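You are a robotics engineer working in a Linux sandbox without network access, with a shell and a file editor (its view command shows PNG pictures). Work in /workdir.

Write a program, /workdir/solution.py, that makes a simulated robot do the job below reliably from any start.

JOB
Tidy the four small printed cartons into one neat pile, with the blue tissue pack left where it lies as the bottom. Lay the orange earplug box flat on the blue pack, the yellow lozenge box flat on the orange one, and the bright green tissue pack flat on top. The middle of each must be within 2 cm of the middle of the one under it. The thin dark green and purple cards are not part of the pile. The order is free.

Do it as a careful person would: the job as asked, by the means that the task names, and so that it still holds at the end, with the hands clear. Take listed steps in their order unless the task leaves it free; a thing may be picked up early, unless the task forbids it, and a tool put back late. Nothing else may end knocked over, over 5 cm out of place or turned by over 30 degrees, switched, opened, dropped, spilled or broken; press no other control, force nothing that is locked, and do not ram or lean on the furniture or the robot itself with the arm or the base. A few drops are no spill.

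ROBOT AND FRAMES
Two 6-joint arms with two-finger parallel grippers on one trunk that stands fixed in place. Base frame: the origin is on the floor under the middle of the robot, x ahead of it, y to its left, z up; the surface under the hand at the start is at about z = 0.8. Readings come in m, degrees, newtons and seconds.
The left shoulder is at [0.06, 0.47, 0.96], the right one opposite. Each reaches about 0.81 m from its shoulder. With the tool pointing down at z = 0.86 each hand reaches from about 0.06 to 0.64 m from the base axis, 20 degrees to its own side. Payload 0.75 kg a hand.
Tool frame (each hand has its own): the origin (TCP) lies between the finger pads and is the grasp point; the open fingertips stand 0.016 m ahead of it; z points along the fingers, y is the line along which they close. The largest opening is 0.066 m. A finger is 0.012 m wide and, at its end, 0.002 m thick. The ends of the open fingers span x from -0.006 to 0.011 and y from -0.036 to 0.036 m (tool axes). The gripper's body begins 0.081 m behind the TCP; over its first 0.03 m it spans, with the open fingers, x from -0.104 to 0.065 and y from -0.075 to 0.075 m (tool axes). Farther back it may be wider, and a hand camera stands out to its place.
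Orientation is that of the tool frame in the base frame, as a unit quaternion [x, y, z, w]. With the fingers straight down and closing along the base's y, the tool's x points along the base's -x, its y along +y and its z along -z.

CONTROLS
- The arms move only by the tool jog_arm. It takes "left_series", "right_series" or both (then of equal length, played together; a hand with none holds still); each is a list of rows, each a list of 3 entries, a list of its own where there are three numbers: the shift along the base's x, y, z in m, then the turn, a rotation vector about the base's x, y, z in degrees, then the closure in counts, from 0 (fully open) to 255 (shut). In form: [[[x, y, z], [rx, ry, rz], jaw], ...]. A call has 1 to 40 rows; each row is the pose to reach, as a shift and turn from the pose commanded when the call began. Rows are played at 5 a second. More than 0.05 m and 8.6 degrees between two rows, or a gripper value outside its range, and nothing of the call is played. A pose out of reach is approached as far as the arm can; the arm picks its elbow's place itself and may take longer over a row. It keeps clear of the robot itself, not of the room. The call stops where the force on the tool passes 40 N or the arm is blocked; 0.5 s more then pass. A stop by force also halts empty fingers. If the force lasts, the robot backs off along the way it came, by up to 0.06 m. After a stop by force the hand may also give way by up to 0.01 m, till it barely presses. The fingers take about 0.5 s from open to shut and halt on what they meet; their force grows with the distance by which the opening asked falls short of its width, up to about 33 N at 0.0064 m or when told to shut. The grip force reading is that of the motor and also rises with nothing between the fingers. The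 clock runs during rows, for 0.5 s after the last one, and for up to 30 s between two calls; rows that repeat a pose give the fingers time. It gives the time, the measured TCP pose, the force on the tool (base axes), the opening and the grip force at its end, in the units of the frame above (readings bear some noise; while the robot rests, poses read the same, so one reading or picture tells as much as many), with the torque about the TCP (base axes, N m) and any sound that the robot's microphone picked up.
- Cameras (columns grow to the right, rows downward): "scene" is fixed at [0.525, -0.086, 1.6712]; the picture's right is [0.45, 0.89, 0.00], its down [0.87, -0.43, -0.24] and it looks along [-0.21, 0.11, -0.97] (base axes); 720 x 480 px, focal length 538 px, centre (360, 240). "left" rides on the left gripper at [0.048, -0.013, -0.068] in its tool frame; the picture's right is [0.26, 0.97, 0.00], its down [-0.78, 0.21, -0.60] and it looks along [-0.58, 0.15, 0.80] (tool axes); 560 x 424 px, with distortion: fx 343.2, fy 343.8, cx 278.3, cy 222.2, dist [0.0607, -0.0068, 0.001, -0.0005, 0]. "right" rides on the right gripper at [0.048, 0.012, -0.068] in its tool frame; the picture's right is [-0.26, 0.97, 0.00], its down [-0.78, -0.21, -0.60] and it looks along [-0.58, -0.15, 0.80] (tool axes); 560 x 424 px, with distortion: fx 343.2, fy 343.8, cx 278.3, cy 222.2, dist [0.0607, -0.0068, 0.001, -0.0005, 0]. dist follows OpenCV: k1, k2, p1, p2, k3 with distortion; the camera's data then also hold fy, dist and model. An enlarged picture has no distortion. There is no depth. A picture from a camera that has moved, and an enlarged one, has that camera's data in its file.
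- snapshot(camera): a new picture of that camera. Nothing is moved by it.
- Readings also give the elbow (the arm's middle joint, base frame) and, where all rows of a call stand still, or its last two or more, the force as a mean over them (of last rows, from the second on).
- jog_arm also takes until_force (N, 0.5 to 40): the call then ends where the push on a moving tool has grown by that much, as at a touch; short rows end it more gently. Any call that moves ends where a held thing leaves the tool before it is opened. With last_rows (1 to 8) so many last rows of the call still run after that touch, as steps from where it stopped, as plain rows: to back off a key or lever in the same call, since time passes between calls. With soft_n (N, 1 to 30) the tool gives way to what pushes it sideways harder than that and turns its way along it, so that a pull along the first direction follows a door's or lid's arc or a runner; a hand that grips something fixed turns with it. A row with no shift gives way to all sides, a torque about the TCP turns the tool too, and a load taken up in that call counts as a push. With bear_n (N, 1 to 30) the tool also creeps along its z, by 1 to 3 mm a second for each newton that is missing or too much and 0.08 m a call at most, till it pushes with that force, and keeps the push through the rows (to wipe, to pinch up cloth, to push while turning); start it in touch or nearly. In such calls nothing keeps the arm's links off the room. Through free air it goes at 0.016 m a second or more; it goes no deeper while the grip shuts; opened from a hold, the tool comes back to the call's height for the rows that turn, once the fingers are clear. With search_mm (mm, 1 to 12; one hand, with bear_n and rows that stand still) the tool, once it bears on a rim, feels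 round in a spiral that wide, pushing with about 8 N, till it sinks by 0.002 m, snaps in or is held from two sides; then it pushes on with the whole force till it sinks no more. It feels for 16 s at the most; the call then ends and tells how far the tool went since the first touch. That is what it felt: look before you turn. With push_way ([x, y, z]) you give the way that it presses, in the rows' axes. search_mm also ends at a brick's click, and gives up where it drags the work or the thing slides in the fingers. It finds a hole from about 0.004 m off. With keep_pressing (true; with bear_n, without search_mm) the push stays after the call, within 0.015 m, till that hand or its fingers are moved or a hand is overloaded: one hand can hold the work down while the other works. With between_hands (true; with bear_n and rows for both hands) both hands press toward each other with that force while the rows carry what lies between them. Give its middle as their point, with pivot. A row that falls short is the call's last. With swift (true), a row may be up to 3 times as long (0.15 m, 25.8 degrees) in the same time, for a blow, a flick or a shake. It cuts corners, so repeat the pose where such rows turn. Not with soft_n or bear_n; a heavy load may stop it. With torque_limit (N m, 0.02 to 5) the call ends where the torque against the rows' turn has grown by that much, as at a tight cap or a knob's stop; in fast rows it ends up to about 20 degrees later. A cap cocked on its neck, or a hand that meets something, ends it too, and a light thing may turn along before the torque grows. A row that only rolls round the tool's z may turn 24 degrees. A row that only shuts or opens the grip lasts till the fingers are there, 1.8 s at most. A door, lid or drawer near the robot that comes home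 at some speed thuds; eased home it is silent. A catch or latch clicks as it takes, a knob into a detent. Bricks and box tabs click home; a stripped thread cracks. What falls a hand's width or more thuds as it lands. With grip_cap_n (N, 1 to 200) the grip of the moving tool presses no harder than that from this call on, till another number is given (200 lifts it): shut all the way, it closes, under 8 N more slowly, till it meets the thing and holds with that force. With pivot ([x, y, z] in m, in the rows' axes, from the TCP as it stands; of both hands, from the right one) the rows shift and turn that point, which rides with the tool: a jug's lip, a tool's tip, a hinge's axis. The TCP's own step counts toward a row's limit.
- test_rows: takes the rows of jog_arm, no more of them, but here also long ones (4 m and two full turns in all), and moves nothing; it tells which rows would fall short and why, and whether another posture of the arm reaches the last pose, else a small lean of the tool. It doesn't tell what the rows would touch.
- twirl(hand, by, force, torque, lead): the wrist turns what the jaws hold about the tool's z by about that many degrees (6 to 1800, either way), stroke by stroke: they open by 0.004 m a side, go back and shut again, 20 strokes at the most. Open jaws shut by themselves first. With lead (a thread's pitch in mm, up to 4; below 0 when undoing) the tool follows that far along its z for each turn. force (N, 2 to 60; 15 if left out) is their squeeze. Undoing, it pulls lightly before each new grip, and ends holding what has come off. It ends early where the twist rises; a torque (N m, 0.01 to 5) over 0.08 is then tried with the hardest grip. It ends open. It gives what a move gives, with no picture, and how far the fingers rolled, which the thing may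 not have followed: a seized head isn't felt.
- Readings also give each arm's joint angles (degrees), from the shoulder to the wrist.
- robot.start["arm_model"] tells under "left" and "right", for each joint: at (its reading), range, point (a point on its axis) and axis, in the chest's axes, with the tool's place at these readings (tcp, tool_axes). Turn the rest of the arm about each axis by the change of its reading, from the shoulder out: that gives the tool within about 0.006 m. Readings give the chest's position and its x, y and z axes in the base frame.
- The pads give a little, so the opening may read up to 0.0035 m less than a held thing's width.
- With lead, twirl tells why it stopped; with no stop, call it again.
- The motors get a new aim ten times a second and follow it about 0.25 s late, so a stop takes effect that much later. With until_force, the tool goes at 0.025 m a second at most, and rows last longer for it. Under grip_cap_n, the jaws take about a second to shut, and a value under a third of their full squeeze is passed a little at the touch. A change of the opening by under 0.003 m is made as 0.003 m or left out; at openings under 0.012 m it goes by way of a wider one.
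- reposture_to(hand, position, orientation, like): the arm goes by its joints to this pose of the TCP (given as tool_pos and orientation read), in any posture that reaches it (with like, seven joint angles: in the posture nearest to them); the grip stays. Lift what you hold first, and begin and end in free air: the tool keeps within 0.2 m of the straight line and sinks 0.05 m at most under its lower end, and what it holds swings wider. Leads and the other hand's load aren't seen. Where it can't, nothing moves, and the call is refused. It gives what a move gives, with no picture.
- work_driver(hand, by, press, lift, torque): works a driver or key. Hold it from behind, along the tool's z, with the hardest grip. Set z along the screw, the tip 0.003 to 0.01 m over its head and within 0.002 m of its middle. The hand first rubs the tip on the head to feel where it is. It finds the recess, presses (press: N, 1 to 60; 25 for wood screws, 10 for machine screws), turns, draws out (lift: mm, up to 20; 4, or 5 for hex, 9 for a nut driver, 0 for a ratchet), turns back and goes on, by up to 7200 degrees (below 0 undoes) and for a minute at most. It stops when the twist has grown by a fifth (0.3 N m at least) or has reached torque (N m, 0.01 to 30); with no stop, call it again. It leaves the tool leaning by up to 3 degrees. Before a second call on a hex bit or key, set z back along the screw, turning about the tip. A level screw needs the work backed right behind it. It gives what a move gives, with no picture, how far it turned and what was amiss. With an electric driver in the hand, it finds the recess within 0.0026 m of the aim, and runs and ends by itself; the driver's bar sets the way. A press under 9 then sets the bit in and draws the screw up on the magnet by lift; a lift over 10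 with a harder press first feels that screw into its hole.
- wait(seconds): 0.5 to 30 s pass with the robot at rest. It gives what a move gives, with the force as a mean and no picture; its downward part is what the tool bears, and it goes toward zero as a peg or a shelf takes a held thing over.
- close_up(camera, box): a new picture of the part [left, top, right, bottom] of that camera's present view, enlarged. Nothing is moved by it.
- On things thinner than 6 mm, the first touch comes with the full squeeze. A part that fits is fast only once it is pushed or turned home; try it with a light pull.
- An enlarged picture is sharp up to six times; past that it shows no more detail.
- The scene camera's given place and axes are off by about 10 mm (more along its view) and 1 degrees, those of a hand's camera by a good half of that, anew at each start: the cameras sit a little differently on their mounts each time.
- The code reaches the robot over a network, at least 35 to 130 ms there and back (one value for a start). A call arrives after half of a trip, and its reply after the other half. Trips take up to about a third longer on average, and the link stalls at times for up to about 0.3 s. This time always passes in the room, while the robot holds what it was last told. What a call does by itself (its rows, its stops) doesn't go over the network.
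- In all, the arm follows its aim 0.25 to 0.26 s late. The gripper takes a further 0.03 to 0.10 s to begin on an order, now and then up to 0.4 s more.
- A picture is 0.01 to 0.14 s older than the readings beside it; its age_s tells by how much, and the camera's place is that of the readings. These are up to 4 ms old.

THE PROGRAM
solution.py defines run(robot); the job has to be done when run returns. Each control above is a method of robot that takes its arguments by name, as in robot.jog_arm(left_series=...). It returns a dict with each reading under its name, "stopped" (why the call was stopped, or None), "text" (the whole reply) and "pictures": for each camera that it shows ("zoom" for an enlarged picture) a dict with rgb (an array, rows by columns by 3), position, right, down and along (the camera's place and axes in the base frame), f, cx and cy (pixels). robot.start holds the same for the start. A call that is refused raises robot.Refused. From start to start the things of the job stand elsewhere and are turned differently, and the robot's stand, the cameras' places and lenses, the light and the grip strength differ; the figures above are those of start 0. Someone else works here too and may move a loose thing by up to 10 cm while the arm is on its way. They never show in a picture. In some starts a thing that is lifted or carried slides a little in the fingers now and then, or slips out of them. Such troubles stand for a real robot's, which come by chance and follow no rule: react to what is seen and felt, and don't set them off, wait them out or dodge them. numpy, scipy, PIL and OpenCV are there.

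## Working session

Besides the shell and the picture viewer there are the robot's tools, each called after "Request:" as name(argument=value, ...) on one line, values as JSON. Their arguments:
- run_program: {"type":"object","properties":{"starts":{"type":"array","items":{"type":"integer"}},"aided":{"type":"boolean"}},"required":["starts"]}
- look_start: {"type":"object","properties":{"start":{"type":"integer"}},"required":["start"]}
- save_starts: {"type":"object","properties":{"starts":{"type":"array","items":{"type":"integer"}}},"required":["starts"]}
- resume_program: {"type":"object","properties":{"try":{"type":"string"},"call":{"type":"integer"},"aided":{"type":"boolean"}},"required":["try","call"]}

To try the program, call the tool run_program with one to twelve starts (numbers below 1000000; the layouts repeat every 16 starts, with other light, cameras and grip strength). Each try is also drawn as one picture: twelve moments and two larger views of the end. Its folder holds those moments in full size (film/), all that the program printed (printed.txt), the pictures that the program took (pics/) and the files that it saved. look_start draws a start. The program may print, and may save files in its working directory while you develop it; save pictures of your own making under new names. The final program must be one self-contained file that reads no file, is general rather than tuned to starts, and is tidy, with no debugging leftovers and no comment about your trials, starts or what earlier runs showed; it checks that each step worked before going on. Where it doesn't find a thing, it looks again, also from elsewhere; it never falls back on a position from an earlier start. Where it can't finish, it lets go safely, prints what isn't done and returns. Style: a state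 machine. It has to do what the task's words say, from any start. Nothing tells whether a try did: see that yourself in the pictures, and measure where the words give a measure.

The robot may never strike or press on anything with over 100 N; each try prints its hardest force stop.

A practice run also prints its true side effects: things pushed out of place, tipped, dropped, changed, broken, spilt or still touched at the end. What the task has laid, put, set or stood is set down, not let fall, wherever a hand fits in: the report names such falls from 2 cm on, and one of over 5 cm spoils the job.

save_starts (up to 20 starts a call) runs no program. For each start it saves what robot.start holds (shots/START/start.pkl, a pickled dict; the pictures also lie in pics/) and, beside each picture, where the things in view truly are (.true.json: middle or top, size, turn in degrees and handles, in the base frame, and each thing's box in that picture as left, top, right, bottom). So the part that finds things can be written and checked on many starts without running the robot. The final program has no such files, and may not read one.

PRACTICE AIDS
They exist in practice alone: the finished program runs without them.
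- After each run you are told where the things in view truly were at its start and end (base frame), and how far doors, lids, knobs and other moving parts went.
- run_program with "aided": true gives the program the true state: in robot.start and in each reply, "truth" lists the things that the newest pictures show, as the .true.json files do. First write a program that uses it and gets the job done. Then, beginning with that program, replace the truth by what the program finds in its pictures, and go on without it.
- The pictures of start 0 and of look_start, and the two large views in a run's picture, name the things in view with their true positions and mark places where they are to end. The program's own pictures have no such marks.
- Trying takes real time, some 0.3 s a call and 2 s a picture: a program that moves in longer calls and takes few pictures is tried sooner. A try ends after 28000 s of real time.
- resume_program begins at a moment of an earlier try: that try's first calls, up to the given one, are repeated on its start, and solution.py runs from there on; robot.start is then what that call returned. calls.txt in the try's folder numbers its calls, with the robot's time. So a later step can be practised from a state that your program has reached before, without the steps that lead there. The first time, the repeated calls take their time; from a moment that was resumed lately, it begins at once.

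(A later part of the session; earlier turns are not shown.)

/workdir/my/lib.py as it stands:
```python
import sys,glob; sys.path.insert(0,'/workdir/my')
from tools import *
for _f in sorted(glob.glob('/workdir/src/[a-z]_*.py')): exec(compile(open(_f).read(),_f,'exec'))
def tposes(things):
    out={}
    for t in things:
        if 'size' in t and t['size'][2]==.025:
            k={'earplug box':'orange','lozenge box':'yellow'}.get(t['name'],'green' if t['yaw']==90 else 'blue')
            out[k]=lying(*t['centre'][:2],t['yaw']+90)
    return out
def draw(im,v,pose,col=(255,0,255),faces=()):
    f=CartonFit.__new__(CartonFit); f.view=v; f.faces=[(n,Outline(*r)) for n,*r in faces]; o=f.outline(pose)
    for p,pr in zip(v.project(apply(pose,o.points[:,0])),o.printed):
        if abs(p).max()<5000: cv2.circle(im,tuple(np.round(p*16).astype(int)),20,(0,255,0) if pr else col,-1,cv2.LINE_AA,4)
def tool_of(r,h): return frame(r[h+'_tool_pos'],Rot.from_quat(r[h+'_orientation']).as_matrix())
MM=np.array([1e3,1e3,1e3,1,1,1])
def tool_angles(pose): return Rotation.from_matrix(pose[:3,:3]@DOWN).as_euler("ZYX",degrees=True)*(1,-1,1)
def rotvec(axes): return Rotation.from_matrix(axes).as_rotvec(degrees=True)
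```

```bash
cd /workdir && cat src/b_vision.py src/c_find.py
```

```text
# ---------------------------------------------------------------- pictures

WOOD_CHROMA = np.array([0.246, 0.387])  # log red over green, log yellow over blue
HUES = {"orange": (60, 13), "yellow": (88, 13), "green": (160, 35), "blue": (-118, 24)}  # middle, half width
FAINT, TINT = 0.2, 0.12  # the contrast at which an edge counts half, and the weight of a colour that ends there


def wood_look(light, warmth, a, b):
    """The brightness and warmth of the table's wood in a picture, and the picture's colour cast."""
    wood = (abs(a - WOOD_CHROMA[0]) < 0.1) & (abs(b - WOOD_CHROMA[1]) < 0.13)
    if wood.mean() < 0.05:
        return np.median(light), 0.3, 0.0, 0.0
    return (np.percentile(light[wood], 70), np.percentile(warmth[wood], 70),
            np.clip(np.median(a[wood]) - WOOD_CHROMA[0], -0.06, 0.06), np.clip(np.median(b[wood]) - WOOD_CHROMA[1], -0.07, 0.07))


class View:
    """A picture without distortion, its colours relative to the table's wood, and its camera."""

    def __init__(self, picture, wood=None):
        """wood is the look of the table in a wider picture of the same camera."""
        self.f, self.centre = picture["f"], np.array([picture["cx"], picture["cy"]], float)
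        self.pose = frame(picture["position"], np.column_stack([picture[k] for k in ("right", "down", "along")]))
        rgb = picture["rgb"].astype(np.float32)
        self.hidden = np.zeros(rgb.shape[:2], bool)
        if "dist" in picture:
            ideal = np.array([[self.f, 0, self.centre[0]], [0, self.f, self.centre[1]], [0, 0, 1]])
            real = ideal.copy()
            real[1, 1] = picture["fy"]
            maps = cv2.initUndistortRectifyMap(real, np.array(picture["dist"], float), None, ideal,
                                               rgb.shape[1::-1], cv2.CV_32FC1)
            self.hidden = cv2.remap(np.ones(rgb.shape[:2], np.float32), *maps, cv2.INTER_LINEAR) < 0.99
            rgb = cv2.remap(rgb, *maps, cv2.INTER_LINEAR, borderMode=cv2.BORDER_REPLICATE)
        self.rgb = rgb
        smooth = cv2.GaussianBlur(rgb, (0, 0), 0.8)
        red, green, blue = cv2.split(np.log(smooth + 15))
        light, a, b = (red + green + blue) / 3, red - green, (red + green) / 2 - blue
        warmth = (smooth / 255) ** 2.2 @ (1, 0, -1)  # red less blue, which a white glare leaves as it is
        self.wood = wood or wood_look(light, warmth, a, b)
        self.light, self.warmth, a, b = light - self.wood[0], warmth / self.wood[1], a - self.wood[2], b - self.wood[3]
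        self.features = np.dstack([0.6 * light, a, b]).astype(np.float32)
        self.chroma, self.hue = np.hypot(a, b), np.degrees(np.arctan2(b, a))

    @property
    def eye(self):
        return self.pose[:3, 3]

    def project(self, points):
        local = (points - self.eye) @ self.pose[:3, :3]
        return local[..., :2] / np.maximum(local[..., 2:], 0.003) * self.f + self.centre

    def on_level(self, pixels, height):
        """Where the rays through these pixels meet a level plane."""
        rays = np.c_[(pixels - self.centre) / self.f, np.ones(len(pixels))] @ self.pose[:3, :3].T
        return self.eye + rays * ((height - self.eye[2]) / np.minimum(rays[:, 2], -1e-3))[:, None]

    def silhouette(self, points):
        mask = np.zeros(self.hidden.shape, np.uint8)
        cv2.fillConvexPoly(mask, cv2.convexHull(np.clip(self.project(points), -9000, 9000).round().astype(np.int32)), 1)
        return mask > 0

    def hue_near(self, middle, reach):
        return ramp(abs((self.hue - middle + 180) % 360 - 180), reach + 4, reach - 4)

    def colour(self, name):
        """How surely each pixel has this carton's colour, from 0 to 1."""
        if name == "orange":
            glow = np.clip(self.warmth - 1.2, 0, 1.2)
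            strength = ramp(self.chroma + 0.35 * glow, 0.62, 0.74) * ramp(self.features[..., 1] + 0.6 * glow, 0.38, 0.44)
        else:
            strength = ramp(self.chroma, *{"yellow": (0.22, 0.38), "green": (0.08, 0.2), "blue": (0.14, 0.28)}[name])
        return strength * self.hue_near(*HUES[name])

    def likeness(self, name):
        """1 for the carton's colour, 0 for white print and -1 for everything else."""
        own = self.colour(name)
        white = ramp(self.light, 0.25, 0.45) * ramp(self.chroma, 0.4, 0.25)
        return own - (1 - own) * (1 - white)

    def grey(self):
        """The pixels with the dull, dark colour of the robot."""
        return (self.chroma < 0.16) & (self.light < -0.25)


@dataclass
class Outline:
    """Points on a solid's edges, in its own frame."""

    points: np.ndarray  # each with a second point a little farther along the edge
    inward: np.ndarray  # a point on the inner side of each
    rim: np.ndarray  # whether the edge is seen against the background
    change: np.ndarray = None  # for an edge in the print, the way in which the colour changes across it

    def __post_init__(self):
        if self.change is None:
            self.change = np.zeros((len(self.rim), 3))
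        self.printed = self.change.any(1)
        self.weight = np.where(self.rim, 1.0, 0.5)

    @staticmethod
    def join(parts):
        return Outline(*(np.concatenate([getattr(part, field.name) for part in parts]) for field in fields(Outline)))


class OutlineFit:
    """Lays a solid's outline on the edges of a picture, helped by a map of the solid's colour."""

    def __init__(self, view, likeness, hidden):
        self.view = view
        self.layers = np.dstack([view.features, likeness]).astype(np.float32)
        self.layers[hidden] = np.nan

    def outline(self, pose):
        raise NotImplementedError

    def _read(self, pixels):
        flat = pixels.reshape(len(pixels), -1, 2).astype(np.float32)
        values = cv2.remap(self.layers, flat[..., 0], flat[..., 1], cv2.INTER_LINEAR,
                           borderMode=cv2.BORDER_CONSTANT, borderValue=(np.nan,) * 4)
        return values.reshape(pixels.shape[:-1] + (4,))

    def _support(self, outline, pixels, normals, gap):
        """How much the picture looks like the solid's edges at these pixels; NaN where it can't be seen."""
        change = (self._read(pixels - gap * normals) - self._read(pixels + gap * normals))[..., :3]
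        contrast = np.linalg.norm(change, axis=-1)
        tint = (self._read(pixels - (gap + 1) * normals) - self._read(pixels + (gap + 1) * normals))[..., 3]
        return (np.where(outline.printed, (change * outline.change).sum(-1), contrast) / (contrast + FAINT)
                + TINT * outline.rim * tint)

    def _trace(self, outline, poses):
        """The pixels of the outline's points, and its outward normals there."""
        pixels = self.view.project(apply(poses, outline.points[:, 0]))
        along = self.view.project(apply(poses, outline.points[:, 1])) - pixels
        normals = along[..., ::-1] * (1, -1) / (np.linalg.norm(along, axis=-1, keepdims=True) + 1e-9)
        outward = pixels - self.view.project(apply(poses, outline.inward))
        return pixels, normals * np.sign((normals * outward).sum(-1, keepdims=True))

    def rate(self, pose, steps, gap):
        """The mean support of the outline for each of these nudges of the pose; unseen points get a middling one."""
        outline = self.outline(pose)
        support = self._support(outline, *self._trace(outline, nudged(pose, steps)), gap)
        return np.where(np.isnan(support), np.where(outline.printed, 0.2, 0.45), support) @ outline.weight / outline.weight.sum()

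    def refine(self, pose, prior, spread, reach):
        """Draws the outline onto the edges within reach (pixels), holding the pose near the prior."""
        probes = np.diag([1e-4] * 3 + [0.1] * 3)
        for window in np.r_[np.geomspace(reach, 1.5, 7), 1.5, 1.5]:
            outline = self.outline(pose)
            pixels, normals = self._trace(outline, pose)
            offsets = np.linspace(-2.5, 2.5, 21)[:, None] * window
            support = np.mean([self._support(outline, pixels + offsets[..., None] * normals + slide * normals[:, ::-1] * (1, -1),
                                             normals, max(1.2, 0.3 * window)) for slide in (-2, 0, 2)], axis=0)
            seen = ~np.isnan(support[7:14]).any(0)
            support = np.nan_to_num(support)
            belief = np.exp(12 * support - 0.5 * (offsets / window) ** 2)
            belief /= belief.sum(0)
            found = (belief * offsets).sum(0)
            variance = (belief * (offsets - found) ** 2).sum(0) + 0.3
            weight = seen * ramp((belief * support).sum(0), 0.15, 0.6) / (variance + found ** 2 / 2) * outline.weight
            moved = self.view.project(apply(nudged(pose, probes), outline.points[:, 0])) - pixels
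            slopes = (moved * normals).sum(-1).T / probes.diagonal() * spread
            normal = slopes.T @ (slopes * weight[:, None]) + 4 * np.eye(6)
            pull = slopes.T @ (weight * found) + 4 * step_between(pose, prior) / spread
            pose = nudged(pose, np.linalg.solve(normal, pull) * spread)
        return pose

    def quality(self, pose):
        """The share of the rim that is seen, and the mean support of the rim, of the inner edges and of the print."""
        outline = self.outline(pose)
        support = self._support(outline, *self._trace(outline, pose), 1.5)
        rim, ridges, printed = (support[part & ~np.isnan(support)]
                                for part in (outline.rim, ~outline.rim & ~outline.printed, outline.printed))
        return (len(rim) / outline.rim.sum(), padded_mean(rim, 0.0, 1), padded_mean(ridges, 0.4, 6), padded_mean(printed, 0.2, 20))

    def search(self, prior, spread, gap, tries=4):
        """The best fit from many nudges of the prior."""
        random = np.random.default_rng(0)
        steps = np.vstack([np.zeros(6), random.normal(size=(1500, 6)) * spread * (1, 1, 1, 0.6, 0.6, 1)])
        steps = steps[np.argsort(-self.rate(prior, steps, gap))[:40]]
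        for scale in (0.35, 0.15):
            steps = np.vstack([steps, np.repeat(steps, 20, axis=0) + random.normal(size=(800, 6)) * spread * scale])
            rating = self.rate(prior, steps, gap * (0.4 + scale)).reshape(-1)
            families = np.c_[rating[:40], rating[40:].reshape(40, 20)]
            best = families.argmax(1)
            pick = np.where(best == 0, np.arange(40), 40 + 20 * np.arange(40) + best - 1)
            steps = steps[pick[np.argsort(-families.max(1))]]
        fits = [self.refine(nudged(prior, step), prior, spread, gap * 0.7) for step in np.r_[steps[:tries], np.zeros((1, 6))]]
        return max(fits, key=lambda fit: self.rate(fit, np.zeros((1, 6)), 1.5)[0]
                   - 0.003 * ((step_between(prior, fit) / spread) ** 2).sum())


def edge_points(start, end, count):
    """Points along an edge, each with a second one just beyond it."""
    shares = (np.arange(count) + 0.7) / (count + 0.4)
    return start + np.stack([shares, shares + 0.01], axis=1)[..., None] * (end - start)


class FingersFit(OutlineFit):
    """The open fingers, in a view whose camera is given in the tool frame; poses turn about that camera."""

    def __init__(self, view):
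        super().__init__(view, 2 * ramp(view.chroma, 0.3, 0.15) * ramp(view.light, 0.1, -0.25) - 1, view.hidden)

    def outline(self, pose):
        points, inward = [], []
        for side in (-1, 1):
            ends = finger_corners(side, OPENING) - self.view.eye
            hull = cv2.convexHull(self.view.project(apply(pose, ends)).astype(np.float32), returnPoints=False)[:, 0]
            for first, second in zip(hull, np.roll(hull, -1)):
                first, second = sorted((first, second))
                if second >= 4 > first:
                    points.append(edge_points(ends[first], ends[first] + 0.6 * (ends[second] - ends[first]), 12))
                elif second < 4 and (second - first) != 2:
                    points.append(edge_points(ends[first], ends[second], 6))
            inward += [ends.mean(0)] * (sum(map(len, points)) - len(inward))
        return Outline(np.vstack(points), np.array(inward), np.ones(len(inward), bool))


def find_mount(view, tool):
    """The camera's true pose in the tool frame, from where it sees the open fingers, and the fit's support."""
    view.pose = np.linalg.inv(tool) @ view.pose
    fit, nominal = FingersFit(view), frame(view.eye)
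    pose = fit.search(nominal, np.array([0.006, 0.005, 0.007, 0.6, 0.6, 0.6]), 10)
    return nominal @ np.linalg.inv(pose) @ view.pose, fit.quality(pose)[1]

# ---------------------------------------------------------------- finding things

FLAT = 6.0  # degrees of tilt up to which a carton counts as lying flat
TUMBLES = ([np.eye(3), turn("x", 90), turn("y", 90)]  # flat, on a long side, on an end, and leaning
           + [turn(axis, side * lean) for axis in "xy" for side in (-1, 1) for lean in (22, 40, 60)])
UNMOVED = (0.001, 0.001, 0.001, 1, 0.5, 1)  # how a held carton's pose may change: shifts and turns in the tool frame
IN_FINGERS = (0.006, 0.002, 0.006, 1.5, 6, 1.5)
GRID = np.array(list(itertools.product(*(np.linspace(-half, half, round(half / 0.002)) for half in HALF))))
SKIN = GRID[(abs(GRID) == HALF).any(1)]  # points all over a carton's faces


@dataclass
class Sighting:
    pose: np.ndarray
    seen: float  # the share of the outline that is in sight
    support: float  # how well the outline lies on edges
    ridges: float  # how well the edges between its faces do
    printed: float  # how well the carton's print, where it is known, lies on the picture
    fill: float  # how well the carton's colour fills the outline
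    cover: float  # the share of that colour nearby that lies within the outline

    @property
    def merit(self):
        return (self.support * min(1.0, 0.6 + self.seen / 2) + 0.4 * self.ridges + self.printed
                + 0.3 * self.fill + 0.6 * self.cover)

    @property
    def match(self):
        return self.support + self.printed - max(0.0, 0.85 - self.cover) if self.seen > 0.25 else 0.0

    @property
    def sound(self):
        """Whether outline and colour alone make it sure."""
        least_fill = -0.1 if tilt(self.pose) < FLAT else 0.4  # glare may whiten a level top
        return self.seen > 0.55 and self.cover > 0.8 and self.support > 0.55 and self.fill > least_fill


def corners(pose, grow=0.0):
    return apply(pose, SIGNS * (HALF + grow))


def height_of(pose):
    """How far the carton's middle lies above its lowest corner."""
    return abs(pose[2, :3]) @ HALF


def level_of(pose):
    """How many cartons lie beneath this one."""
    return round((pose[2, 3] - height_of(pose) - TABLE) / THICKNESS)


def overlap(one, other):
    """Whether the ground plans of two cartons share more than a sliver."""
    plans = [cv2.convexHull((corners(pose, -0.002)[:, :2] * 1000).astype(np.float32)) for pose in (one, other)]
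    return cv2.intersectConvexConvex(*plans)[0] > 20


def come_to_rest(pose, things):
    """The nearest pose in which a carton at this place would lie still on the table and these level boxes."""
    along = np.cross(pose[:3, :3].T[abs(pose[2, :3]).argmin()], UP)
    axes = np.array([along, np.cross(along, UP)]) / np.linalg.norm(along)
    tips = np.array(list(itertools.product(range(-3, 4), repeat=2))) @ axes
    for degrees in (3, 3, 3, 1, 0.3):
        poses = nudged(pose, np.c_[0 * tips, degrees * tips])
        points = apply(poses, SKIN)
        ground = np.full(points.shape[:-1], TABLE)
        for thing, half in things:
            over = (abs(apply(np.linalg.inv(thing), points)[..., :2]) < half[:2] - 0.003).all(-1)
            ground[over] = np.maximum(ground[over], thing[2, 3] + half[2])
        poses[:, 2, 3] += (ground - points[..., 2]).max(1)
        pose = poses[poses[:, 2, 3].argmin()]
    return pose


def face_up(pose):
    return pose if pose[2, 2] >= 0 else pose @ frame(axes=turn("x", 180))


def read_print(view, pose):
    """The edges in the print on those faces of a carton that the view shows well, as one outline for each."""
    faces = []
    for axis, side in itertools.product(range(3), (-1, 1)):
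        normal, (first, second) = side * np.eye(3)[axis], np.delete(np.eye(3), axis, 0)
        sight = apply(np.linalg.inv(pose), view.eye) - normal * HALF
        if sight @ normal < 0.3 * np.linalg.norm(sight):
            continue
        cell = np.clip(1.6 * np.linalg.norm(sight) / view.f, 0.0003, 0.0005)
        u, v = np.meshgrid(*(np.arange(0.001 - HALF @ way, HALF @ way - 0.001, cell) for way in (first, second)))
        points = normal * HALF + u[..., None] * first + v[..., None] * second
        pixels = view.project(apply(pose, points)).astype(np.float32)
        face = cv2.remap(np.where(view.hidden[..., None], np.nan, view.features), pixels[..., 0], pixels[..., 1],
                         cv2.INTER_LINEAR, borderMode=cv2.BORDER_CONSTANT, borderValue=(np.nan,) * 3)
        slopes = np.nan_to_num(np.stack(np.gradient(cv2.GaussianBlur(face, (7, 7), 1.4), axis=(1, 0)), axis=2))
        ways, strengths, changes = np.linalg.svd(slopes, full_matrices=False)
        strength = np.pad((strengths[..., 0] - strengths[..., 1])[3:-3, 3:-3], 3)
        peaks = (strength == cv2.dilate(strength, np.ones((7, 7)))) & (strength > 0.012)
        across = ways[peaks][:, :, 0] @ (first, second) * cell
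        if peaks.any():
            faces.append((normal, Outline(np.stack([points[peaks], points[peaks] + np.cross(normal, across)], axis=1),
                                          points[peaks] + across, np.zeros(peaks.sum(), bool), changes[peaks][:, 0])))
    return faces


class CartonFit(OutlineFit):
    def __init__(self, view, name, covered=(), faces=()):
        """covered lists the corners of solids that stand before the carton; faces is its print, where known."""
        self.faces = faces
        self.likeness, self.own = view.likeness(name), view.colour(name) > 0.5
        self.hidden = view.hidden | (cv2.morphologyEx(view.grey().astype(np.uint8), cv2.MORPH_OPEN, np.ones((7, 7))) > 0)
        for solid in covered:
            self.hidden |= cv2.dilate(view.silhouette(solid).astype(np.uint8), np.ones((5, 5))) > 0
        super().__init__(view, self.likeness, self.hidden)

    def outline(self, pose):
        eye = (self.view.eye - pose[:3, 3]) @ pose[:3, :3]
        points, rim = [], []
        for axis, count in enumerate((14, 10, 4)):
            for corner in SIGNS[SIGNS[:, axis] < 0]:
                facing = np.delete(corner * eye > HALF, axis).sum()
                if facing:
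                    points.append(edge_points(corner * HALF, corner * HALF + 2 * HALF * np.eye(3)[axis], count))
                    rim += [facing == 1] * count
        prints = [face for normal, face in self.faces if (eye - normal * HALF) @ normal > 0.2 * np.linalg.norm(eye)]
        return Outline.join([Outline(np.vstack(points), np.zeros((len(rim), 3)), np.array(rim))] + prints)

    def cover(self, pose, any_shade=False):
        """The share of the carton's colour nearby that lies within the outline; mostly only the shades found there count."""
        within, nearby = (self.view.silhouette(corners(pose, grow)) & self.own & ~self.hidden for grow in (0.002, 0.015))
        shades = np.clip(self.view.features[..., 1:] / 0.1 + 20, 0, 39).astype(int) @ (40, 1)
        counts = np.bincount(shades[within], minlength=1600)
        spilt = (any_shade | (counts[shades[nearby & ~within]] > 0.02 * within.sum())).sum()
        return 1 - spilt / (spilt + within.sum() + (0.012 * self.pixels_per_metre(pose)) ** 2)

    def judge(self, pose):
        inside = self.view.silhouette(corners(pose)) & ~self.hidden
        return Sighting(pose, *self.quality(pose), self.likeness[inside].mean() if inside.any() else -1.0, self.cover(pose))

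    def pixels_per_metre(self, pose):
        return self.view.f / np.linalg.norm(pose[:3, 3] - self.view.eye)

    def near(self, prior, spread):
        """The carton's pose where it is known to within spread (three shifts, three turns)."""
        spread = np.array(spread, float)
        gap = np.clip(0.003 * self.pixels_per_metre(prior), 2, 10)
        return self.judge(self.search(prior, spread, gap))

    def patches(self, height):
        """The places, at this height, of the carton-sized patches of its colour, the largest first."""
        mask = cv2.morphologyEx((self.own & ~self.hidden).astype(np.uint8), cv2.MORPH_CLOSE, np.ones((5, 5)))
        mask = cv2.morphologyEx(mask, cv2.MORPH_OPEN, np.ones((3, 3)))
        _, _, stats, middles = cv2.connectedComponentsWithStats(mask)
        places = self.view.on_level(middles[1:], height)
        areas = stats[1:, cv2.CC_STAT_AREA] * (np.linalg.norm(places - self.view.eye, axis=1) / self.view.f) ** 2
        return [places[k] for k in np.argsort(-areas) if 0.0006 < areas[k] < 0.009]

    def around(self, place, floor, rest):
        """The best pose near a place for a carton that is tipped in this way, on a floor of this height."""
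        span = np.arange(-0.024, 0.025, 0.004)
        steps = np.array([(x, y, 0, 0, 0, 0) for x in span for y in span])
        middle = floor + height_of(frame(axes=rest))
        place = self.view.on_level(self.view.project(place)[None], middle + 0.005)[0]
        gap = max(2.0, 0.0035 * self.pixels_per_metre(frame(place)))
        starts = []
        for yaw in range(0, 180, 10):
            pose = frame((*place[:2], middle), turn("z", yaw) @ rest)
            rating = self.rate(pose, steps, gap)
            starts.append((rating.max(), nudged(pose, steps[rating.argmax()])))
        starts.sort(key=lambda entry: -entry[0])
        spread = np.array([0.02, 0.02, 0.002, 0.1, 0.1, 20])
        return max((self.judge(self.refine(pose, pose, spread, gap)) for _, pose in starts[:3]), key=lambda s: s.merit)

    def guesses(self, floor, allowed, hints=()):
        """The poses in which the carton may be lying flat on a floor of this height, the likeliest first."""
        places = list(filter(allowed, self.patches(floor + THICKNESS)))[:4]
        places += [hint for hint in filter(allowed, hints) if all(np.linalg.norm(hint - place) > 0.025 for place in places)]
        sightings = sorted((self.around(place, floor, np.eye(3)) for place in places), key=lambda sighting: -sighting.merit)
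        return [sighting.pose for sighting in sightings if sighting.fill > -0.7]

    def at_rest(self, pose, things):
        """The best fit near a pose among those in which the carton would lie still."""
        gap = max(2.0, 0.002 * self.pixels_per_metre(pose))
        for _ in range(3):
            rested = come_to_rest(pose, things)
            rested[:3, 3] = self.view.on_level(self.view.project(pose[:3, 3])[None], rested[2, 3])[0]
            loose = 1.5 if FLAT < tilt(rested) < 90 - FLAT else 0.02
            pose = self.refine(rested, rested, np.array([0.004, 0.004, 0.001 * loose, loose, loose, 3]), gap)
        return self.judge(face_up(pose))


class HeldFit(CartonFit):
    """A carton between the fingers. What lies behind it changes on the way, so its print counts more than its edges."""

    EDGES = 0.3

    def outline(self, pose):
        outline = super().outline(pose)
        outline.weight[~outline.printed] *= self.EDGES
        return outline

    def track(self, pose, down):
        """The carton's pose in the tool frame, given the last one; it is taken to have slid only if the picture says so."""
        sightings = [self.near(pose, UNMOVED)] + [self.near(shifted(pose, sink * down), IN_FINGERS) for sink in (0, 0.012, 0.024)]
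        scores = np.array([sighting.printed + self.EDGES * sighting.support for sighting in sightings]) + (0.05, 0, 0, 0)
        return sightings[scores.argmax()].pose if scores.max() > 0.4 else pose


def locate(view, closer, name, old, things, allowed):
    """The pose and print of a carton in plain view, or None. closer gives a better view of a place; old is its last pose."""
    floor, hints = (TABLE, []) if old is None else (TABLE + level_of(old) * THICKNESS, [old[:3, 3]])
    for guess in CartonFit(view, name).guesses(floor, allowed, hints)[:2]:
        place = guess[:3, 3]
        fit = CartonFit(closer(place), name)
        best = fit.at_rest(guess, things)
        if tilt(best.pose) > FLAT or not best.sound or best.support < 0.72:
            options = [fit.around(place, height, np.eye(3)) for height in {TABLE, floor}]
            options += [fit.at_rest(fit.around(place, TABLE, rest).pose, things) for rest in TUMBLES]
            best = max([best] + options, key=lambda option: option.merit + 0.08 * (tilt(option.pose) < FLAT))
        if best.sound:
            return best.pose, read_print(fit.view, best.pose)
    return None
```

```bash
cd /workdir && cat src/d_room.py src/d_scene.py; cat my/dev.py; cat my/q3.py; ls my runs | head -150
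```

```text
# ---------------------------------------------------------------- the room

GAME_HEIGHT, DESK_HEIGHT, CLUTTER_HEIGHT = 0.43, 0.09, 0.028  # the arcade game, its key desk, the calculator
TABLE_DEPTH, GAME_DEPTH, DESK_DEPTH = 0.42, 0.27, 0.37  # how far their fronts stand from the wall


def box(low, high, pose=np.eye(4)):
    """An obstacle as its pose and half sizes."""
    low, high = np.array(low, float), np.array(high, float)
    return pose @ frame((low + high) / 2), (high - low) / 2


def gaps(points, obstacles):
    """The distance from each point to the nearest obstacle, negative within one."""
    least = np.full(points.shape[:-1], np.inf)
    for pose, half in obstacles:
        x, y, z = (abs(points @ axis - axis @ pose[:3, 3]) - size for axis, size in zip(pose[:3, :3].T, half))
        outside = np.sqrt(np.maximum(x, 0) ** 2 + np.maximum(y, 0) ** 2 + np.maximum(z, 0) ** 2)
        least = np.minimum(least, outside + np.minimum(np.maximum(np.maximum(x, y), z), 0))
    return least


def overhead(view, layer, x, y, height):
    """A picture layer as it lies on a level plane; NaN where the camera doesn't see."""
    pixels = view.project(np.stack([x, y, np.full_like(x, height)], axis=-1)).astype(np.float32)
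    return cv2.remap(layer.astype(np.float32), pixels[..., 0], pixels[..., 1], cv2.INTER_LINEAR,
                     borderMode=cv2.BORDER_CONSTANT, borderValue=np.nan)


def find_table(view):
    """A frame on the table's back edge, x toward the wall, from whichever of its long edges are in sight."""
    wood = np.minimum(view.chroma, 0.4) * view.hue_near(57, 20)
    cell, kernel = 0.002, np.r_[np.ones(6), 0, -np.ones(6)][None] / 6
    depth, across = np.meshgrid(np.arange(0.1, 0.85, cell), np.arange(-0.25, 0.4, 0.005))
    span, edges = round(TABLE_DEPTH / cell), []
    for yaw in np.arange(-4, 4.1, 0.5):
        x = depth - across * np.tan(np.radians(yaw))
        back, front = (np.nan_to_num(cv2.filter2D(overhead(view, layer, x, across, TABLE), -1, kernel)).mean(0)
                       for layer in (wood, wood * ramp(view.light, -1.0, -0.3)))
        rating = back[span:] - 0.3 * front[:-span]
        edges.append((rating.max(), yaw, depth[0, span + rating.argmax()]))
    _, yaw, back = max(edges)
    return frame((back, 0, TABLE), turn("z", yaw))


def game_boxes(edge, side):
    return [box((-GAME_DEPTH, side - 0.3, 0), (0, side, GAME_HEIGHT), edge),
            box((-DESK_DEPTH, side - 0.3, 0), (0, side, DESK_HEIGHT), edge)]


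def find_game(view, edge, cartons):
    """The y, in the edge's frame, of the arcade game's inner side. Unseen, it is taken to stand just out of sight."""
    gold, navy = view.hue_near(80, 9) * (view.chroma > 0.7), view.hue_near(-99, 14) * (view.chroma > 0.25)
    mask = (gold > 0.5) | (navy > 0.5)
    for pose in cartons:
        mask &= ~view.silhouette(corners(pose, 0.005))
    mask = cv2.morphologyEx(mask.astype(np.uint8), cv2.MORPH_OPEN, np.ones((4, 4)))
    _, labels, stats, _ = cv2.connectedComponentsWithStats(mask)
    rows, columns = np.nonzero(mask & (stats[labels, cv2.CC_STAT_AREA] > 150))
    pixels = np.c_[columns, rows].astype(float)
    foot, top = (apply(np.linalg.inv(edge), view.on_level(pixels, TABLE + rise)) for rise in (0, GAME_HEIGHT))
    side = np.minimum(foot[:, 1], top[:, 1])[(foot[:, 0] < -0.03) & (foot[:, 1] < -0.1)]
    if len(side) > 150:
        return np.sort(side)[-15]
    side = min([-0.15] + [pose[1, 3] - 0.1 for pose in cartons])
    while side > -0.5 and any(view.silhouette(apply(pose, SIGNS * half)).sum() > 600 for pose, half in game_boxes(edge, side)):
        side -= 0.01
    return side


def find_calculator(view, edge, cartons):
    """The calculator as an obstacle: a large pale thing on the table, full of dark print."""
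    cell = 0.003
    x, y = np.meshgrid(np.arange(0.012 - TABLE_DEPTH, -0.02, cell), np.arange(-0.3, 0.7, cell))
    places = apply(edge, np.stack([x, y, 0 * x], axis=-1))
    pale = (view.chroma < 0.3) & (view.light > 0.1) & ((view.hue > 68) | (view.chroma < 0.08))
    for pose in cartons:
        pale &= ~view.silhouette(corners(pose, 0.004))
    pale, light = (overhead(view, layer, places[..., 0], places[..., 1], TABLE + 0.022) for layer in (pale, view.light))
    mask = cv2.morphologyEx((pale > 0.5).astype(np.uint8), cv2.MORPH_CLOSE, np.ones((3, 3)))
    outlines = cv2.findContours(cv2.morphologyEx(mask, cv2.MORPH_OPEN, np.ones((2, 2))),
                                cv2.RETR_EXTERNAL, cv2.CHAIN_APPROX_SIMPLE)[0]
    found = []
    for hull in map(cv2.convexHull, outlines):
        inside = cv2.fillConvexPoly(np.zeros_like(mask), hull, 1) > 0
        if inside.sum() * cell ** 2 > 0.003 and (light[inside] < 0).mean() > 0.05:
            middle, size, yaw = cv2.minAreaRect(hull)
            pose = edge @ frame((x[0, 0] + middle[0] * cell, y[0, 0] + middle[1] * cell, 0), turn("z", yaw))
            half = np.array(size) * cell / 2 + 0.002
            found.append(box((*-half, 0), (*half, CLUTTER_HEIGHT), pose))
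    return found


def ahead(place):
    """Whether a place lies before the robot, between its arms."""
    return 0.1 < place[0] < 0.8 and abs(place[1]) < 0.4


class Room:
    """The table, the wall behind it and the things on it that are no part of the job."""

    def __init__(self, view, cartons):
        self.edge = find_table(view)
        self.tall = [box((0.004, -2, -1), (1, 2, 2), self.edge)] + game_boxes(self.edge, find_game(view, self.edge, cartons))
        self.low = find_calculator(view, self.edge, cartons)

    def within(self, place, margin):
        x = apply(np.linalg.inv(self.edge), place)[..., 0]
        return (x > margin - TABLE_DEPTH) & (x < -margin)

    def allows(self, place):
        """Whether a carton could be lying at this place."""
        return ahead(place) and self.within(place, -0.02) and gaps(place, self.tall + self.low) > 0.005


# ---------------------------------------------------------------- the fixed camera

def moved_along(cartons, rider, seen):
    """The cartons' poses if all those that touched one of them have been moved with it to where it is seen."""
    old = cartons[rider]
    yaw = (heading(seen) - heading(old) + 90) % 180 - 90
    motion = frame((*seen[:2, 3], old[2, 3]), turn("z", yaw)) @ frame(-old[:3, 3])
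    return {name: motion @ pose if overlap(pose, old) else pose for name, pose in cartons.items()}


class SceneCamera:
    """The camera above the table. Its frame is the one in which the job is planned."""

    def __init__(self, robot):
        self.robot, self.shift = robot, np.zeros(3)

    def _view(self, picture, wood=None):
        return View({**picture, "position": picture["position"] + self.shift}, wood)

    def wide(self):
        return self._view(self.robot.snapshot(camera="scene")["pictures"]["scene"])

    def close(self, wide, place):
        """An enlarged view of this place, as bright as the wide one."""
        size = np.array(wide.hidden.shape[::-1])
        half = np.array([1.5, 1.0]) * 0.075 * wide.f / np.linalg.norm(place - wide.eye)
        middle = np.clip(wide.project(place), half, size - half)
        left, top, right, bottom = part = np.r_[middle - half, middle + half].round().astype(int).tolist()
        picture = self.robot.close_up(camera="scene", box=part)["pictures"]["zoom"]
        gain = np.median(wide.rgb[top:bottom, left:right], (0, 1)) / np.maximum(np.median(picture["rgb"], (0, 1)), 1)
        return self._view({**picture, "rgb": picture["rgb"] * gain}, wide.wood)

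    def gauge(self):
        """Corrects the camera's distance from the table by the size at which it shows the cartons."""
        wide, rises = self.wide(), []
        for name in PILE:
            for guess in CartonFit(wide, name).guesses(TABLE, ahead)[:1]:
                fit = CartonFit(self.close(wide, guess[:3, 3]), name)
                pose = fit.refine(guess, guess, np.array([0.03, 0.03, 0.03, 0.02, 0.02, 5]), 10)
                if fit.judge(pose).sound:
                    rises.append(pose[2, 3] - TABLE - HALF[2])
        self.shift = self.shift - np.median(rises or [0.0]) * wide.pose[:3, 2] / wide.pose[2, 2]

    def _buried(self, wide, name, old, above):
        """The pose of a carton under others: the old one, unless its colour shows elsewhere."""
        fit = CartonFit(self.close(wide, old[:3, 3]), name, [corners(pose) for pose in above])
        return old if fit.cover(old, any_shade=True) > 0.75 else fit.near(old, (0.016, 0.016, 0.001, 0.1, 0.1, 15)).pose

    def survey(self, wide, earlier, handled, room):
        """The cartons' poses and the prints of the uncovered ones, from the top down, given where they lay before."""
        levels = {name: level_of(earlier[name]) if name in earlier else 0 for name in PILE}
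        cartons, prints = {}, {}
        for name in sorted(PILE, key=lambda name: (name != handled, -levels[name])):
            above = [pose for pose in cartons.values() if name in earlier and pose[2, 3] > earlier[name][2, 3] + 0.006
                     and overlap(pose, earlier[name])]
            if above:
                cartons[name] = self._buried(wide, name, earlier[name], above)
                continue
            things = [(pose, HALF) for other, pose in {**earlier, **cartons}.items() if other != name and tilt(pose) < FLAT
                      and (other not in cartons or level_of(pose) <= levels[name])]
            found = locate(wide, lambda place: self.close(wide, place), name, earlier.get(name),
                           things + (room.low if room else []), room.allows if room else ahead)
            if found:
                cartons[name], prints[name] = found
        for lost, rider in itertools.product(set(earlier) - set(cartons), set(earlier) & set(cartons)):
            if overlap(earlier[lost], earlier[rider]) and apart(cartons[rider], earlier[rider]) > 0.02:
                return self.survey(wide, moved_along(earlier, rider, cartons[rider]), None, room)
        return cartons, prints

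    def has_moved(self, name, pose, room):
        """Whether a carton plainly lies at another place nearby."""
        fit = CartonFit(self.wide(), name)
        sightings = [fit.around(place, pose[2, 3] - HALF[2], np.eye(3)) for place in fit.patches(pose[2, 3] + HALF[2])
                     if room.allows(place) and 0.02 < apart(frame(place), pose) < 0.15]
        return any(seen.sound and seen.support > 0.7 and apart(seen.pose, pose) > 0.02 for seen in sightings)



# ---------------- development harness (not part of the final program)
import pickle, time, traceback
LOG=[]; NOW={}
def _rec(kind,**k): LOG.append(dict(kind=kind,t=NOW.get('t'),n=NOW.get('n'),state=NOW.get('state'),**k))
class _Spy:
    def __init__(s,robot): s._r=robot; s.start=robot.start; s.Refused=robot.Refused; NOW['n']=0
    def __getattr__(s,name):
        f=getattr(s._r,name)
        def call(**k):
            NOW['n']+=1; r=f(**k); NOW['t']=r.get('t',NOW.get('t'))
            if 'left_wrist_force' in r: NOW['F']={h:np.array(r[h+'_wrist_force']) for h in HANDS}
            if 'truth' in r: NOW['truth']=r['truth']
            _rec('call',name=name,args=k,reply={a:b for a,b in r.items() if a not in('pictures','text','truth')},
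                 truth=[t for t in r.get('truth',[]) if t.get('size',[0,0,0])[2]==.025 or 'pack' in t['name'] or 'box' in t['name']],
                 pics={c:dict(p,rgb=cv2.imencode('.png',p['rgb'])[1]) for c,p in r.get('pictures',{}).items()})
            return r
        return call
def _wrap(cls,name,after):
    f=getattr(cls,name)
    def g(self,*a,**k):
        out=f(self,*a,**k); after(self,out,*a,**k); return out
    setattr(cls,name,g)
_wrap(CartonFit,'__init__',lambda s,out,view,name,*a,**k:setattr(s,'_name',name))
def _sv(s): return None if s is None else dict(pose=s.pose,support=s.support,seen=s.seen,printed=s.printed,ridges=s.ridges,fill=s.fill,cover=s.cover)
_wrap(CartonFit,'near',lambda s,out,prior,spread:_rec('near',prior=prior,spread=spread,cam=s.view.pose,name=s._name,faces=[(n,f.points,f.inward,f.rim,f.change) for n,f in s.faces],**_sv(out)))
_wrap(CartonFit,'at_rest',lambda s,out,pose,things:_rec('rest',prior=pose,cam=s.view.pose,name=s._name,**_sv(out)))
_wrap(SceneCamera,'survey',lambda s,out,wide,earlier,handled,room:_rec('survey',cartons=dict(out[0]),earlier=dict(earlier),handled=handled,room=room and dict(room.__dict__),corr=np.zeros(3)))
_wrap(Hand,'look',lambda s,out:_rec('look',hand=s.name,tool=s.pose,mount=s.mount,ms=s.mount_support,width=s.width))
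_wrap(Hand,'follow',lambda s,out,path:_rec('follow',hand=s.name,goal=path[-1],pose=s.pose,force=NOW.get('F',{}).get(s.name),rows=len(path)))
def _state(name):
    f=getattr(Job,name)
    def g(self):
        NOW['state']=name
        try: return f(self)
        finally:
            m=self.move
            _rec('state',cartons=dict(self.cartons),in_hand=self.in_hand,source=self.source,target=self.target,corr=np.r_[self.hands[0].shift[:2],self.hands[1].shift[:2]],
                 room=self.room and dict(self.room.__dict__),move=m and dict(m.__dict__,hand=m.hand.name))
    setattr(Job,name,g)
for _s in State:
    if _s is not State.END: _state(_s.name.lower())
_wrap(HeldFit,'track',lambda s,out,pose,down:_rec('track',prior=pose,pose=out))
#HOOK
def run(robot):
    try: Job(_Spy(robot)).run()
    finally: pickle.dump(LOG,open('log.pkl','wb'))
from an import *
# q3.py RUN lo hi hand colour : reading vs true carton, compact
L=load(sys.argv[1]); lo,hi=map(int,sys.argv[2:4]); h=sys.argv[4]; nm=sys.argv[5]
for e in L:
    if not lo<=e['n']<=hi: continue
    if e['kind']=='call':
        r=e['reply']; s=''
        if h+'_tool_pos' in r: T=tool_of(r,h); s='tcp %s %s w %.4f F %s'%(T[:3,3].round(4),tool_angles(T).round(0),r[h+'_grip_width'],r[h+'_wrist_force'])
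        tr=[t for t in e['truth'] if t['name'].startswith(nm)]
        print(e['n'],e['state'][:6],e['name'][:4],s,(r.get('stopped') or '')[:40],r.get('sound',''),' '.join('%s y%.0f t%s'%(np.round(t['centre'],3),t['yaw'],t.get('tilt')) for t in tr) if e['pics'] or 'all' in sys.argv else '')
    if e['kind']=='near': print('     near d',f6(step_between(e['prior'],e['pose'])),'sup %.2f seen %.2f prn %.2f'%(e['support'],e['seen'],e['printed']),e['pose'][:3,3].round(4),'t%.1f'%tilt(e['pose']))
    if e['kind']=='state' and e['target'] is not None: print('   --',e['state'],'target',pz(e['target']))
my:
a.png
an.py
b.png
build.sh
colors.py
data.py
dev.py
dev_park.py
e1.py
e2.py
e3.py
e4.py
e5.py
ed.py
fake.py
finger.pkl
fingerfit.py
first.pkl
kin.py
lib.py
mounts.pkl
multi.py
orange.pkl
q.py
q2.py
q3.py
scenes0.png
scenes1.png
scenes2.png
scenes3.png
src_v1
src_v2
src_v3
t1.py
t10.py
t11.pkl
t11.py
t2.py
t3.py
t4.pkl
t4.py
t5.py
t6.py
t7.py
t8.pkl
t8.py
t9.py
t_close.py
t_cov.py
t_depth.py
t_fric.py
t_fric2.py
t_fric3.py
t_fric4.py
t_fric5.py
t_hand.py
t_held.py
t_mount.py
t_off.py
t_orange.py
t_orange2.py
t_plan.py
t_rej.py
t_room.py
t_room2.py
t_scene.py
t_search.py
t_smoke.py
tools.py

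runs:
002_start0
005_start6
006_start6
007_start15
007_start5
007_start9
008_start6
009_start0
009_start6
010_start0
010_start6
011_start1
011_start2
011_start3
011_start4
011_start5
011_start7
011_start8
012_start1
012_start10
012_start11
012_start12
012_start13
012_start14
012_start15
012_start2
012_start4
012_start5
012_start8
012_start9
013_start1
014_start1
014_start11
014_start12
014_start15
014_start17
014_start22
014_start28
014_start4
014_start49
014_start5
014_start8
014_start9
020_start104
020_start136
020_start168
020_start175
020_start18
020_start19
020_start191
020_start197
020_start25
020_start28
020_start47
020_start49
```

```bash
cd /workdir/my && cat an.py | head -120; cat ../runs/020_start104/printed.txt; ls ../runs/020_start104 ../runs/020_start104/film
```

```text
from lib import *
import sys
def load(run):
    d=sorted(glob.glob(f'/workdir/runs/*{run}'))[-1] if not run.startswith('/') else run
    return pickle.load(open(d+'/log.pkl','rb'))
def pic(e):
    p=list(e['pics'].values())[0]; return dict(p,rgb=cv2.imdecode(p['rgb'],1))
def f6(v): return '['+' '.join('%.1f'%x for x in v*MM)+']'
def pz(p): return '(%.3f %.3f %.3f h%.0f t%.1f)'%(*p[:3,3],heading(p),tilt(p))
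def dump(L,lo=0,hi=10**9,kinds=('near','survey','follow','state','look')):
    for e in L:
        if not lo<=e['n']<=hi or e['kind'] not in kinds: continue
        h=f"{e['n']:3d} {e['state'][:6]:6s} "
        k=e['kind']
        if k=='near': print(h,'near d',f6(step_between(e['prior'],e['pose'])),'sup %.2f seen %.2f prn %.2f fill %.2f cov %.2f'%(e['support'],e['seen'],e.get('printed',0),e['fill'],e['cover']))
        if k=='survey': print(h,' '.join(n[0]+pz(p) for n,p in e['cartons'].items()))
        if k=='follow': print(h,'move',e['hand'][0],e['rows'],'err',f6(step_between(e['goal'],e['pose'])),'z %.4f'%e['pose'][2,3],'F',e['force'])
        if k=='look': print(h,'look',e['hand'][0],'ms %.2f'%e['ms'],pz(e['tool']))
        if k=='state' and e['state'] in('plan','align'): 
            m=e['move']; print(h,'corr',e['corr'].round(3),m and (m['name'],m['onto'],m['hand'],'p%.0f'%tool_angles(m['hold'])[1],'c%.1f'%m['cost']))
def overlays(L,ns,path='a.png',cols=3,scale=.8):
    ims=[]
    for n in ns:
        c=[e for e in L if e['n']==n and e['kind']=='call'][0]
        v=View(pic(c)); im=gam(v.rgb.clip(0,255),.8).copy()
        for e in L:
            if e['n']==n and e['kind']=='near': v.pose=e['cam']; draw(im,v,e['prior'],(0,255,255)); draw(im,v,e['pose'],faces=e.get('faces',()))
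        if c['state']=='survey':
            e=[e for e in L if e['n']>=n and e['kind']=='survey'][0]; v.pose=shifted(View(pic(c)).pose,e['corr'])
            for p in e['cartons'].values(): draw(im,v,p)
        cv2.putText(im,f"{n} {c['state']}",(5,20),0,.6,(255,255,255),2); ims.append(im)
    grid(ims,cols,path,scale)
if __name__=='__main__':
    L=load(sys.argv[1]); a=sys.argv[2:]
    if a and a[0]=='pic': overlays(L,[int(x) for x in a[1:]])
    else: dump(L,*[int(x) for x in a[:2]],**({'kinds':a[2].split(',')} if len(a)>2 else {}))
CARRY: the right arm was stopped: stopped in row 4 (right hand): the held thing left the tool; the commanded pose is now the measured one
APPROACH: the orange carton is seen 71 mm from where it lay
APPROACH: the fingers don't get down beside the orange carton
APPROACH: the fingers don't get down beside the orange carton
APPROACH: the fingers don't get down beside the orange carton
APPROACH: the fingers don't get down beside the orange carton
APPROACH: the fingers don't get down beside the orange carton
GRASP: the orange carton isn't between the fingers
GRASP: the orange carton isn't between the fingers
GRASP: the left arm was stopped: stopped in row 5 (left hand): the held thing left the tool; the commanded pose is now the measured one
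CARRY: the left arm was stopped: stopped in row 1 (left hand): the held thing left the tool; the commanded pose is now the measured one
CARRY: the left arm was stopped: stopped in row 1 (left hand): the held thing left the tool; the commanded pose is now the measured one
There is no good way to go on.
Not done: the orange carton isn't on the pile, the yellow carton isn't on the pile, the green carton isn't on the pile.
../runs/020_start104:
calls.txt
film
film.png
log.pkl
pics
printed.txt
solution.py

../runs/020_start104/film:
00_0s.png
01_56s.png
02_122s.png
03_185s.png
04_315s.png
05_448s.png
06_594s.png
07_771s.png
08_939s.png
09_1025s.png
10_1119s.png
11_1179s.png
```

```bash
cd /workdir/my && python an.py 020_start104 70 125 follow,state,survey | cut -c1-260
```

```text
 71 sight_  move r 1 err [-0.2 0.3 -0.1 -0.2 0.0 0.2] z 0.8732 F [-14.  -13.2  -1.1]
 73 approa  move r 10 err [-5.3 1.1 -0.4 -0.1 -0.1 -0.1] z 0.8839 F [-18.9 -10.5  -0.5]
 74 approa  move r 1 err [0.4 0.6 1.2 0.3 -0.1 -0.2] z 0.8855 F [-19.6 -10.5  -1.7]
 77 recove  move r 5 err [0.9 -0.5 -2.1 -0.0 0.2 -0.1] z 0.9328 F [ 0.  -1.  -7.9]
 78 recove  move r 1 err [-0.9 -0.6 -0.5 0.0 -0.1 -0.1] z 0.9523 F [-0.5 -0.6 -8.2]
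 81 park    move r 22 err [-0.7 -0.2 0.9 -0.3 -0.0 0.1] z 0.9509 F [-2.7 11.5  2.9]
 86 survey  o(0.594 -0.246 0.813 h5 t0.0) b(0.453 -0.081 0.813 h65 t0.0) y(0.495 0.094 0.813 h180 t0.0) g(0.326 -0.097 0.813 h180 t0.0)
 86 plan    corr [0.008 0.008 0.004 0.025] ('orange', 'blue', 'right', 'p-15', 'c9.1')
 90 sight_  move r 37 err [2.9 -0.0 0.2 0.1 0.1 0.0] z 0.8812 F [-12.4  -8.5   1. ]
 92 sight_  move r 1 err [-0.2 -0.2 1.3 -0.3 -0.3 -0.1] z 0.8725 F [-11.4 -10.    0.2]
 99 approa  move r 51 err [-0.8 -1.8 -1.6 0.1 0.1 -0.1] z 0.8829 F [-15.   -9.5  -0.7]
101 approa  move r 2 err [0.3 1.6 0.2 0.0 -0.4 0.2] z 0.8616 F [-5.  -2.9  2.5]
103 approa  move r 2 err [-2.0 -2.2 -0.9 -0.1 0.5 -0.1] z 0.8409 F [0.1 0.6 4.6]
104 approa  move r 1 err [2.3 1.0 1.1 0.0 -0.3 0.0] z 0.8429 F [-11.2  -7.    2.4]
105 approa  move r 1 err [-1.1 -0.9 -2.4 -0.3 0.2 0.1] z 0.8394 F [19.4  9.6 -4.7]
106 approa  move r 1 err [-0.7 0.7 1.7 0.4 -0.1 -0.1] z 0.8435 F [ 0.7  0.4 -7.4]
108 approa  move r 4 err [4.8 3.2 12.4 0.3 -1.1 0.3] z 0.8310 F [-17.   -6.5  10.6]
110 recove  move r 6 err [0.4 -1.9 -8.5 0.0 0.3 -0.2] z 0.8708 F [16.2  8.4 -3.8]
111 recove  move r 1 err [-3.1 -0.5 -3.6 -0.3 0.6 -0.3] z 0.8872 F [-0.9 -0.9 -9.2]
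114 park    move r 23 err [4.4 -2.6 -1.9 -0.4 -0.3 -0.2] z 0.9481 F [-0.8 10.7  2.4]
119 survey  o(0.598 -0.247 0.813 h5 t0.0) b(0.453 -0.081 0.813 h65 t0.0) y(0.495 0.094 0.813 h180 t0.0) g(0.326 -0.097 0.813 h180 t0.0)
119 plan    corr [0.008 0.008 0.004 0.025] ('orange', 'blue', 'right', 'p20', 'c11.0')
121 sight_  move r 17 err [-1.8 -0.2 1.9 0.1 -0.1 -0.2] z 0.8850 F [-11.4  -8.2   2.8]
123 sight_  move r 1 err [0.8 -0.8 -1.3 -0.1 -0.1 0.2] z 0.8703 F [-12.2  -8.3   1.1]
```

```bash
cd /workdir/my && python an.py 020_start104 pic 82 100 102 107 ; python q3.py 020_start104 99 110 right ear | cut -c1-220
```

```text
99 approa jog_ tcp [ 0.5491 -0.2584  0.8829] [180. -15.  10.] w 0.0659 F [-15.0, -9.5, -0.7]   
100 approa snap    [ 0.586 -0.259  0.812] y96 t0
     near d [-7.6 6.2 -7.8 1.7 1.6 -2.1] sup 0.95 seen 0.65 prn 0.48 [ 0.5859 -0.2402  0.8047] t2.3
101 approa jog_ tcp [ 0.5459 -0.2501  0.8616] [178. -14.   9.] w 0.0659 F [-5.0, -2.9, 2.5]   
102 approa snap    [ 0.586 -0.259  0.812] y96 t0
     near d [0.5 -0.6 -0.6 0.6 0.3 -0.2] sup 0.95 seen 0.56 prn 0.50 [ 0.5864 -0.2409  0.8041] t3.0
103 approa jog_ tcp [ 0.5487 -0.258   0.8409] [177. -12.   8.] w 0.0659 F [0.1, 0.6, 4.6]   
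104 approa jog_ tcp [ 0.553  -0.2548  0.8429] [177. -13.   8.] w 0.0659 F [-11.2, -7.0, 2.4]   
105 approa jog_ tcp [ 0.5496 -0.2567  0.8394] [177. -13.   8.] w 0.0659 F [19.4, 9.6, -4.7]   
106 approa jog_ tcp [ 0.55   -0.2551  0.8435] [177. -13.   8.] w 0.0659 F [0.7, 0.4, -7.4]   
107 approa snap    [ 0.586 -0.259  0.812] y96 t0
     near d [1.7 -0.8 0.8 0.3 0.2 0.0] sup 0.94 seen 0.54 prn 0.51 [ 0.5881 -0.2417  0.8049] t3.4
108 approa jog_ tcp [ 0.5626 -0.2572  0.831 ] [177. -14.   7.] w 0.0659 F [-17.0, -6.5, 10.6]   
   -- approach target (0.451 -0.072 0.837 h63 t3.6)
109 recove jog_ tcp [ 0.5631 -0.2572  0.8311] [178. -14.   7.] w 0.0659 F [-15.3, -6.0, 10.8]   
110 recove jog_ tcp [ 0.552  -0.2522  0.8708] [177. -13.   7.] w 0.0659 F [16.2, 8.4, -3.8]   
```

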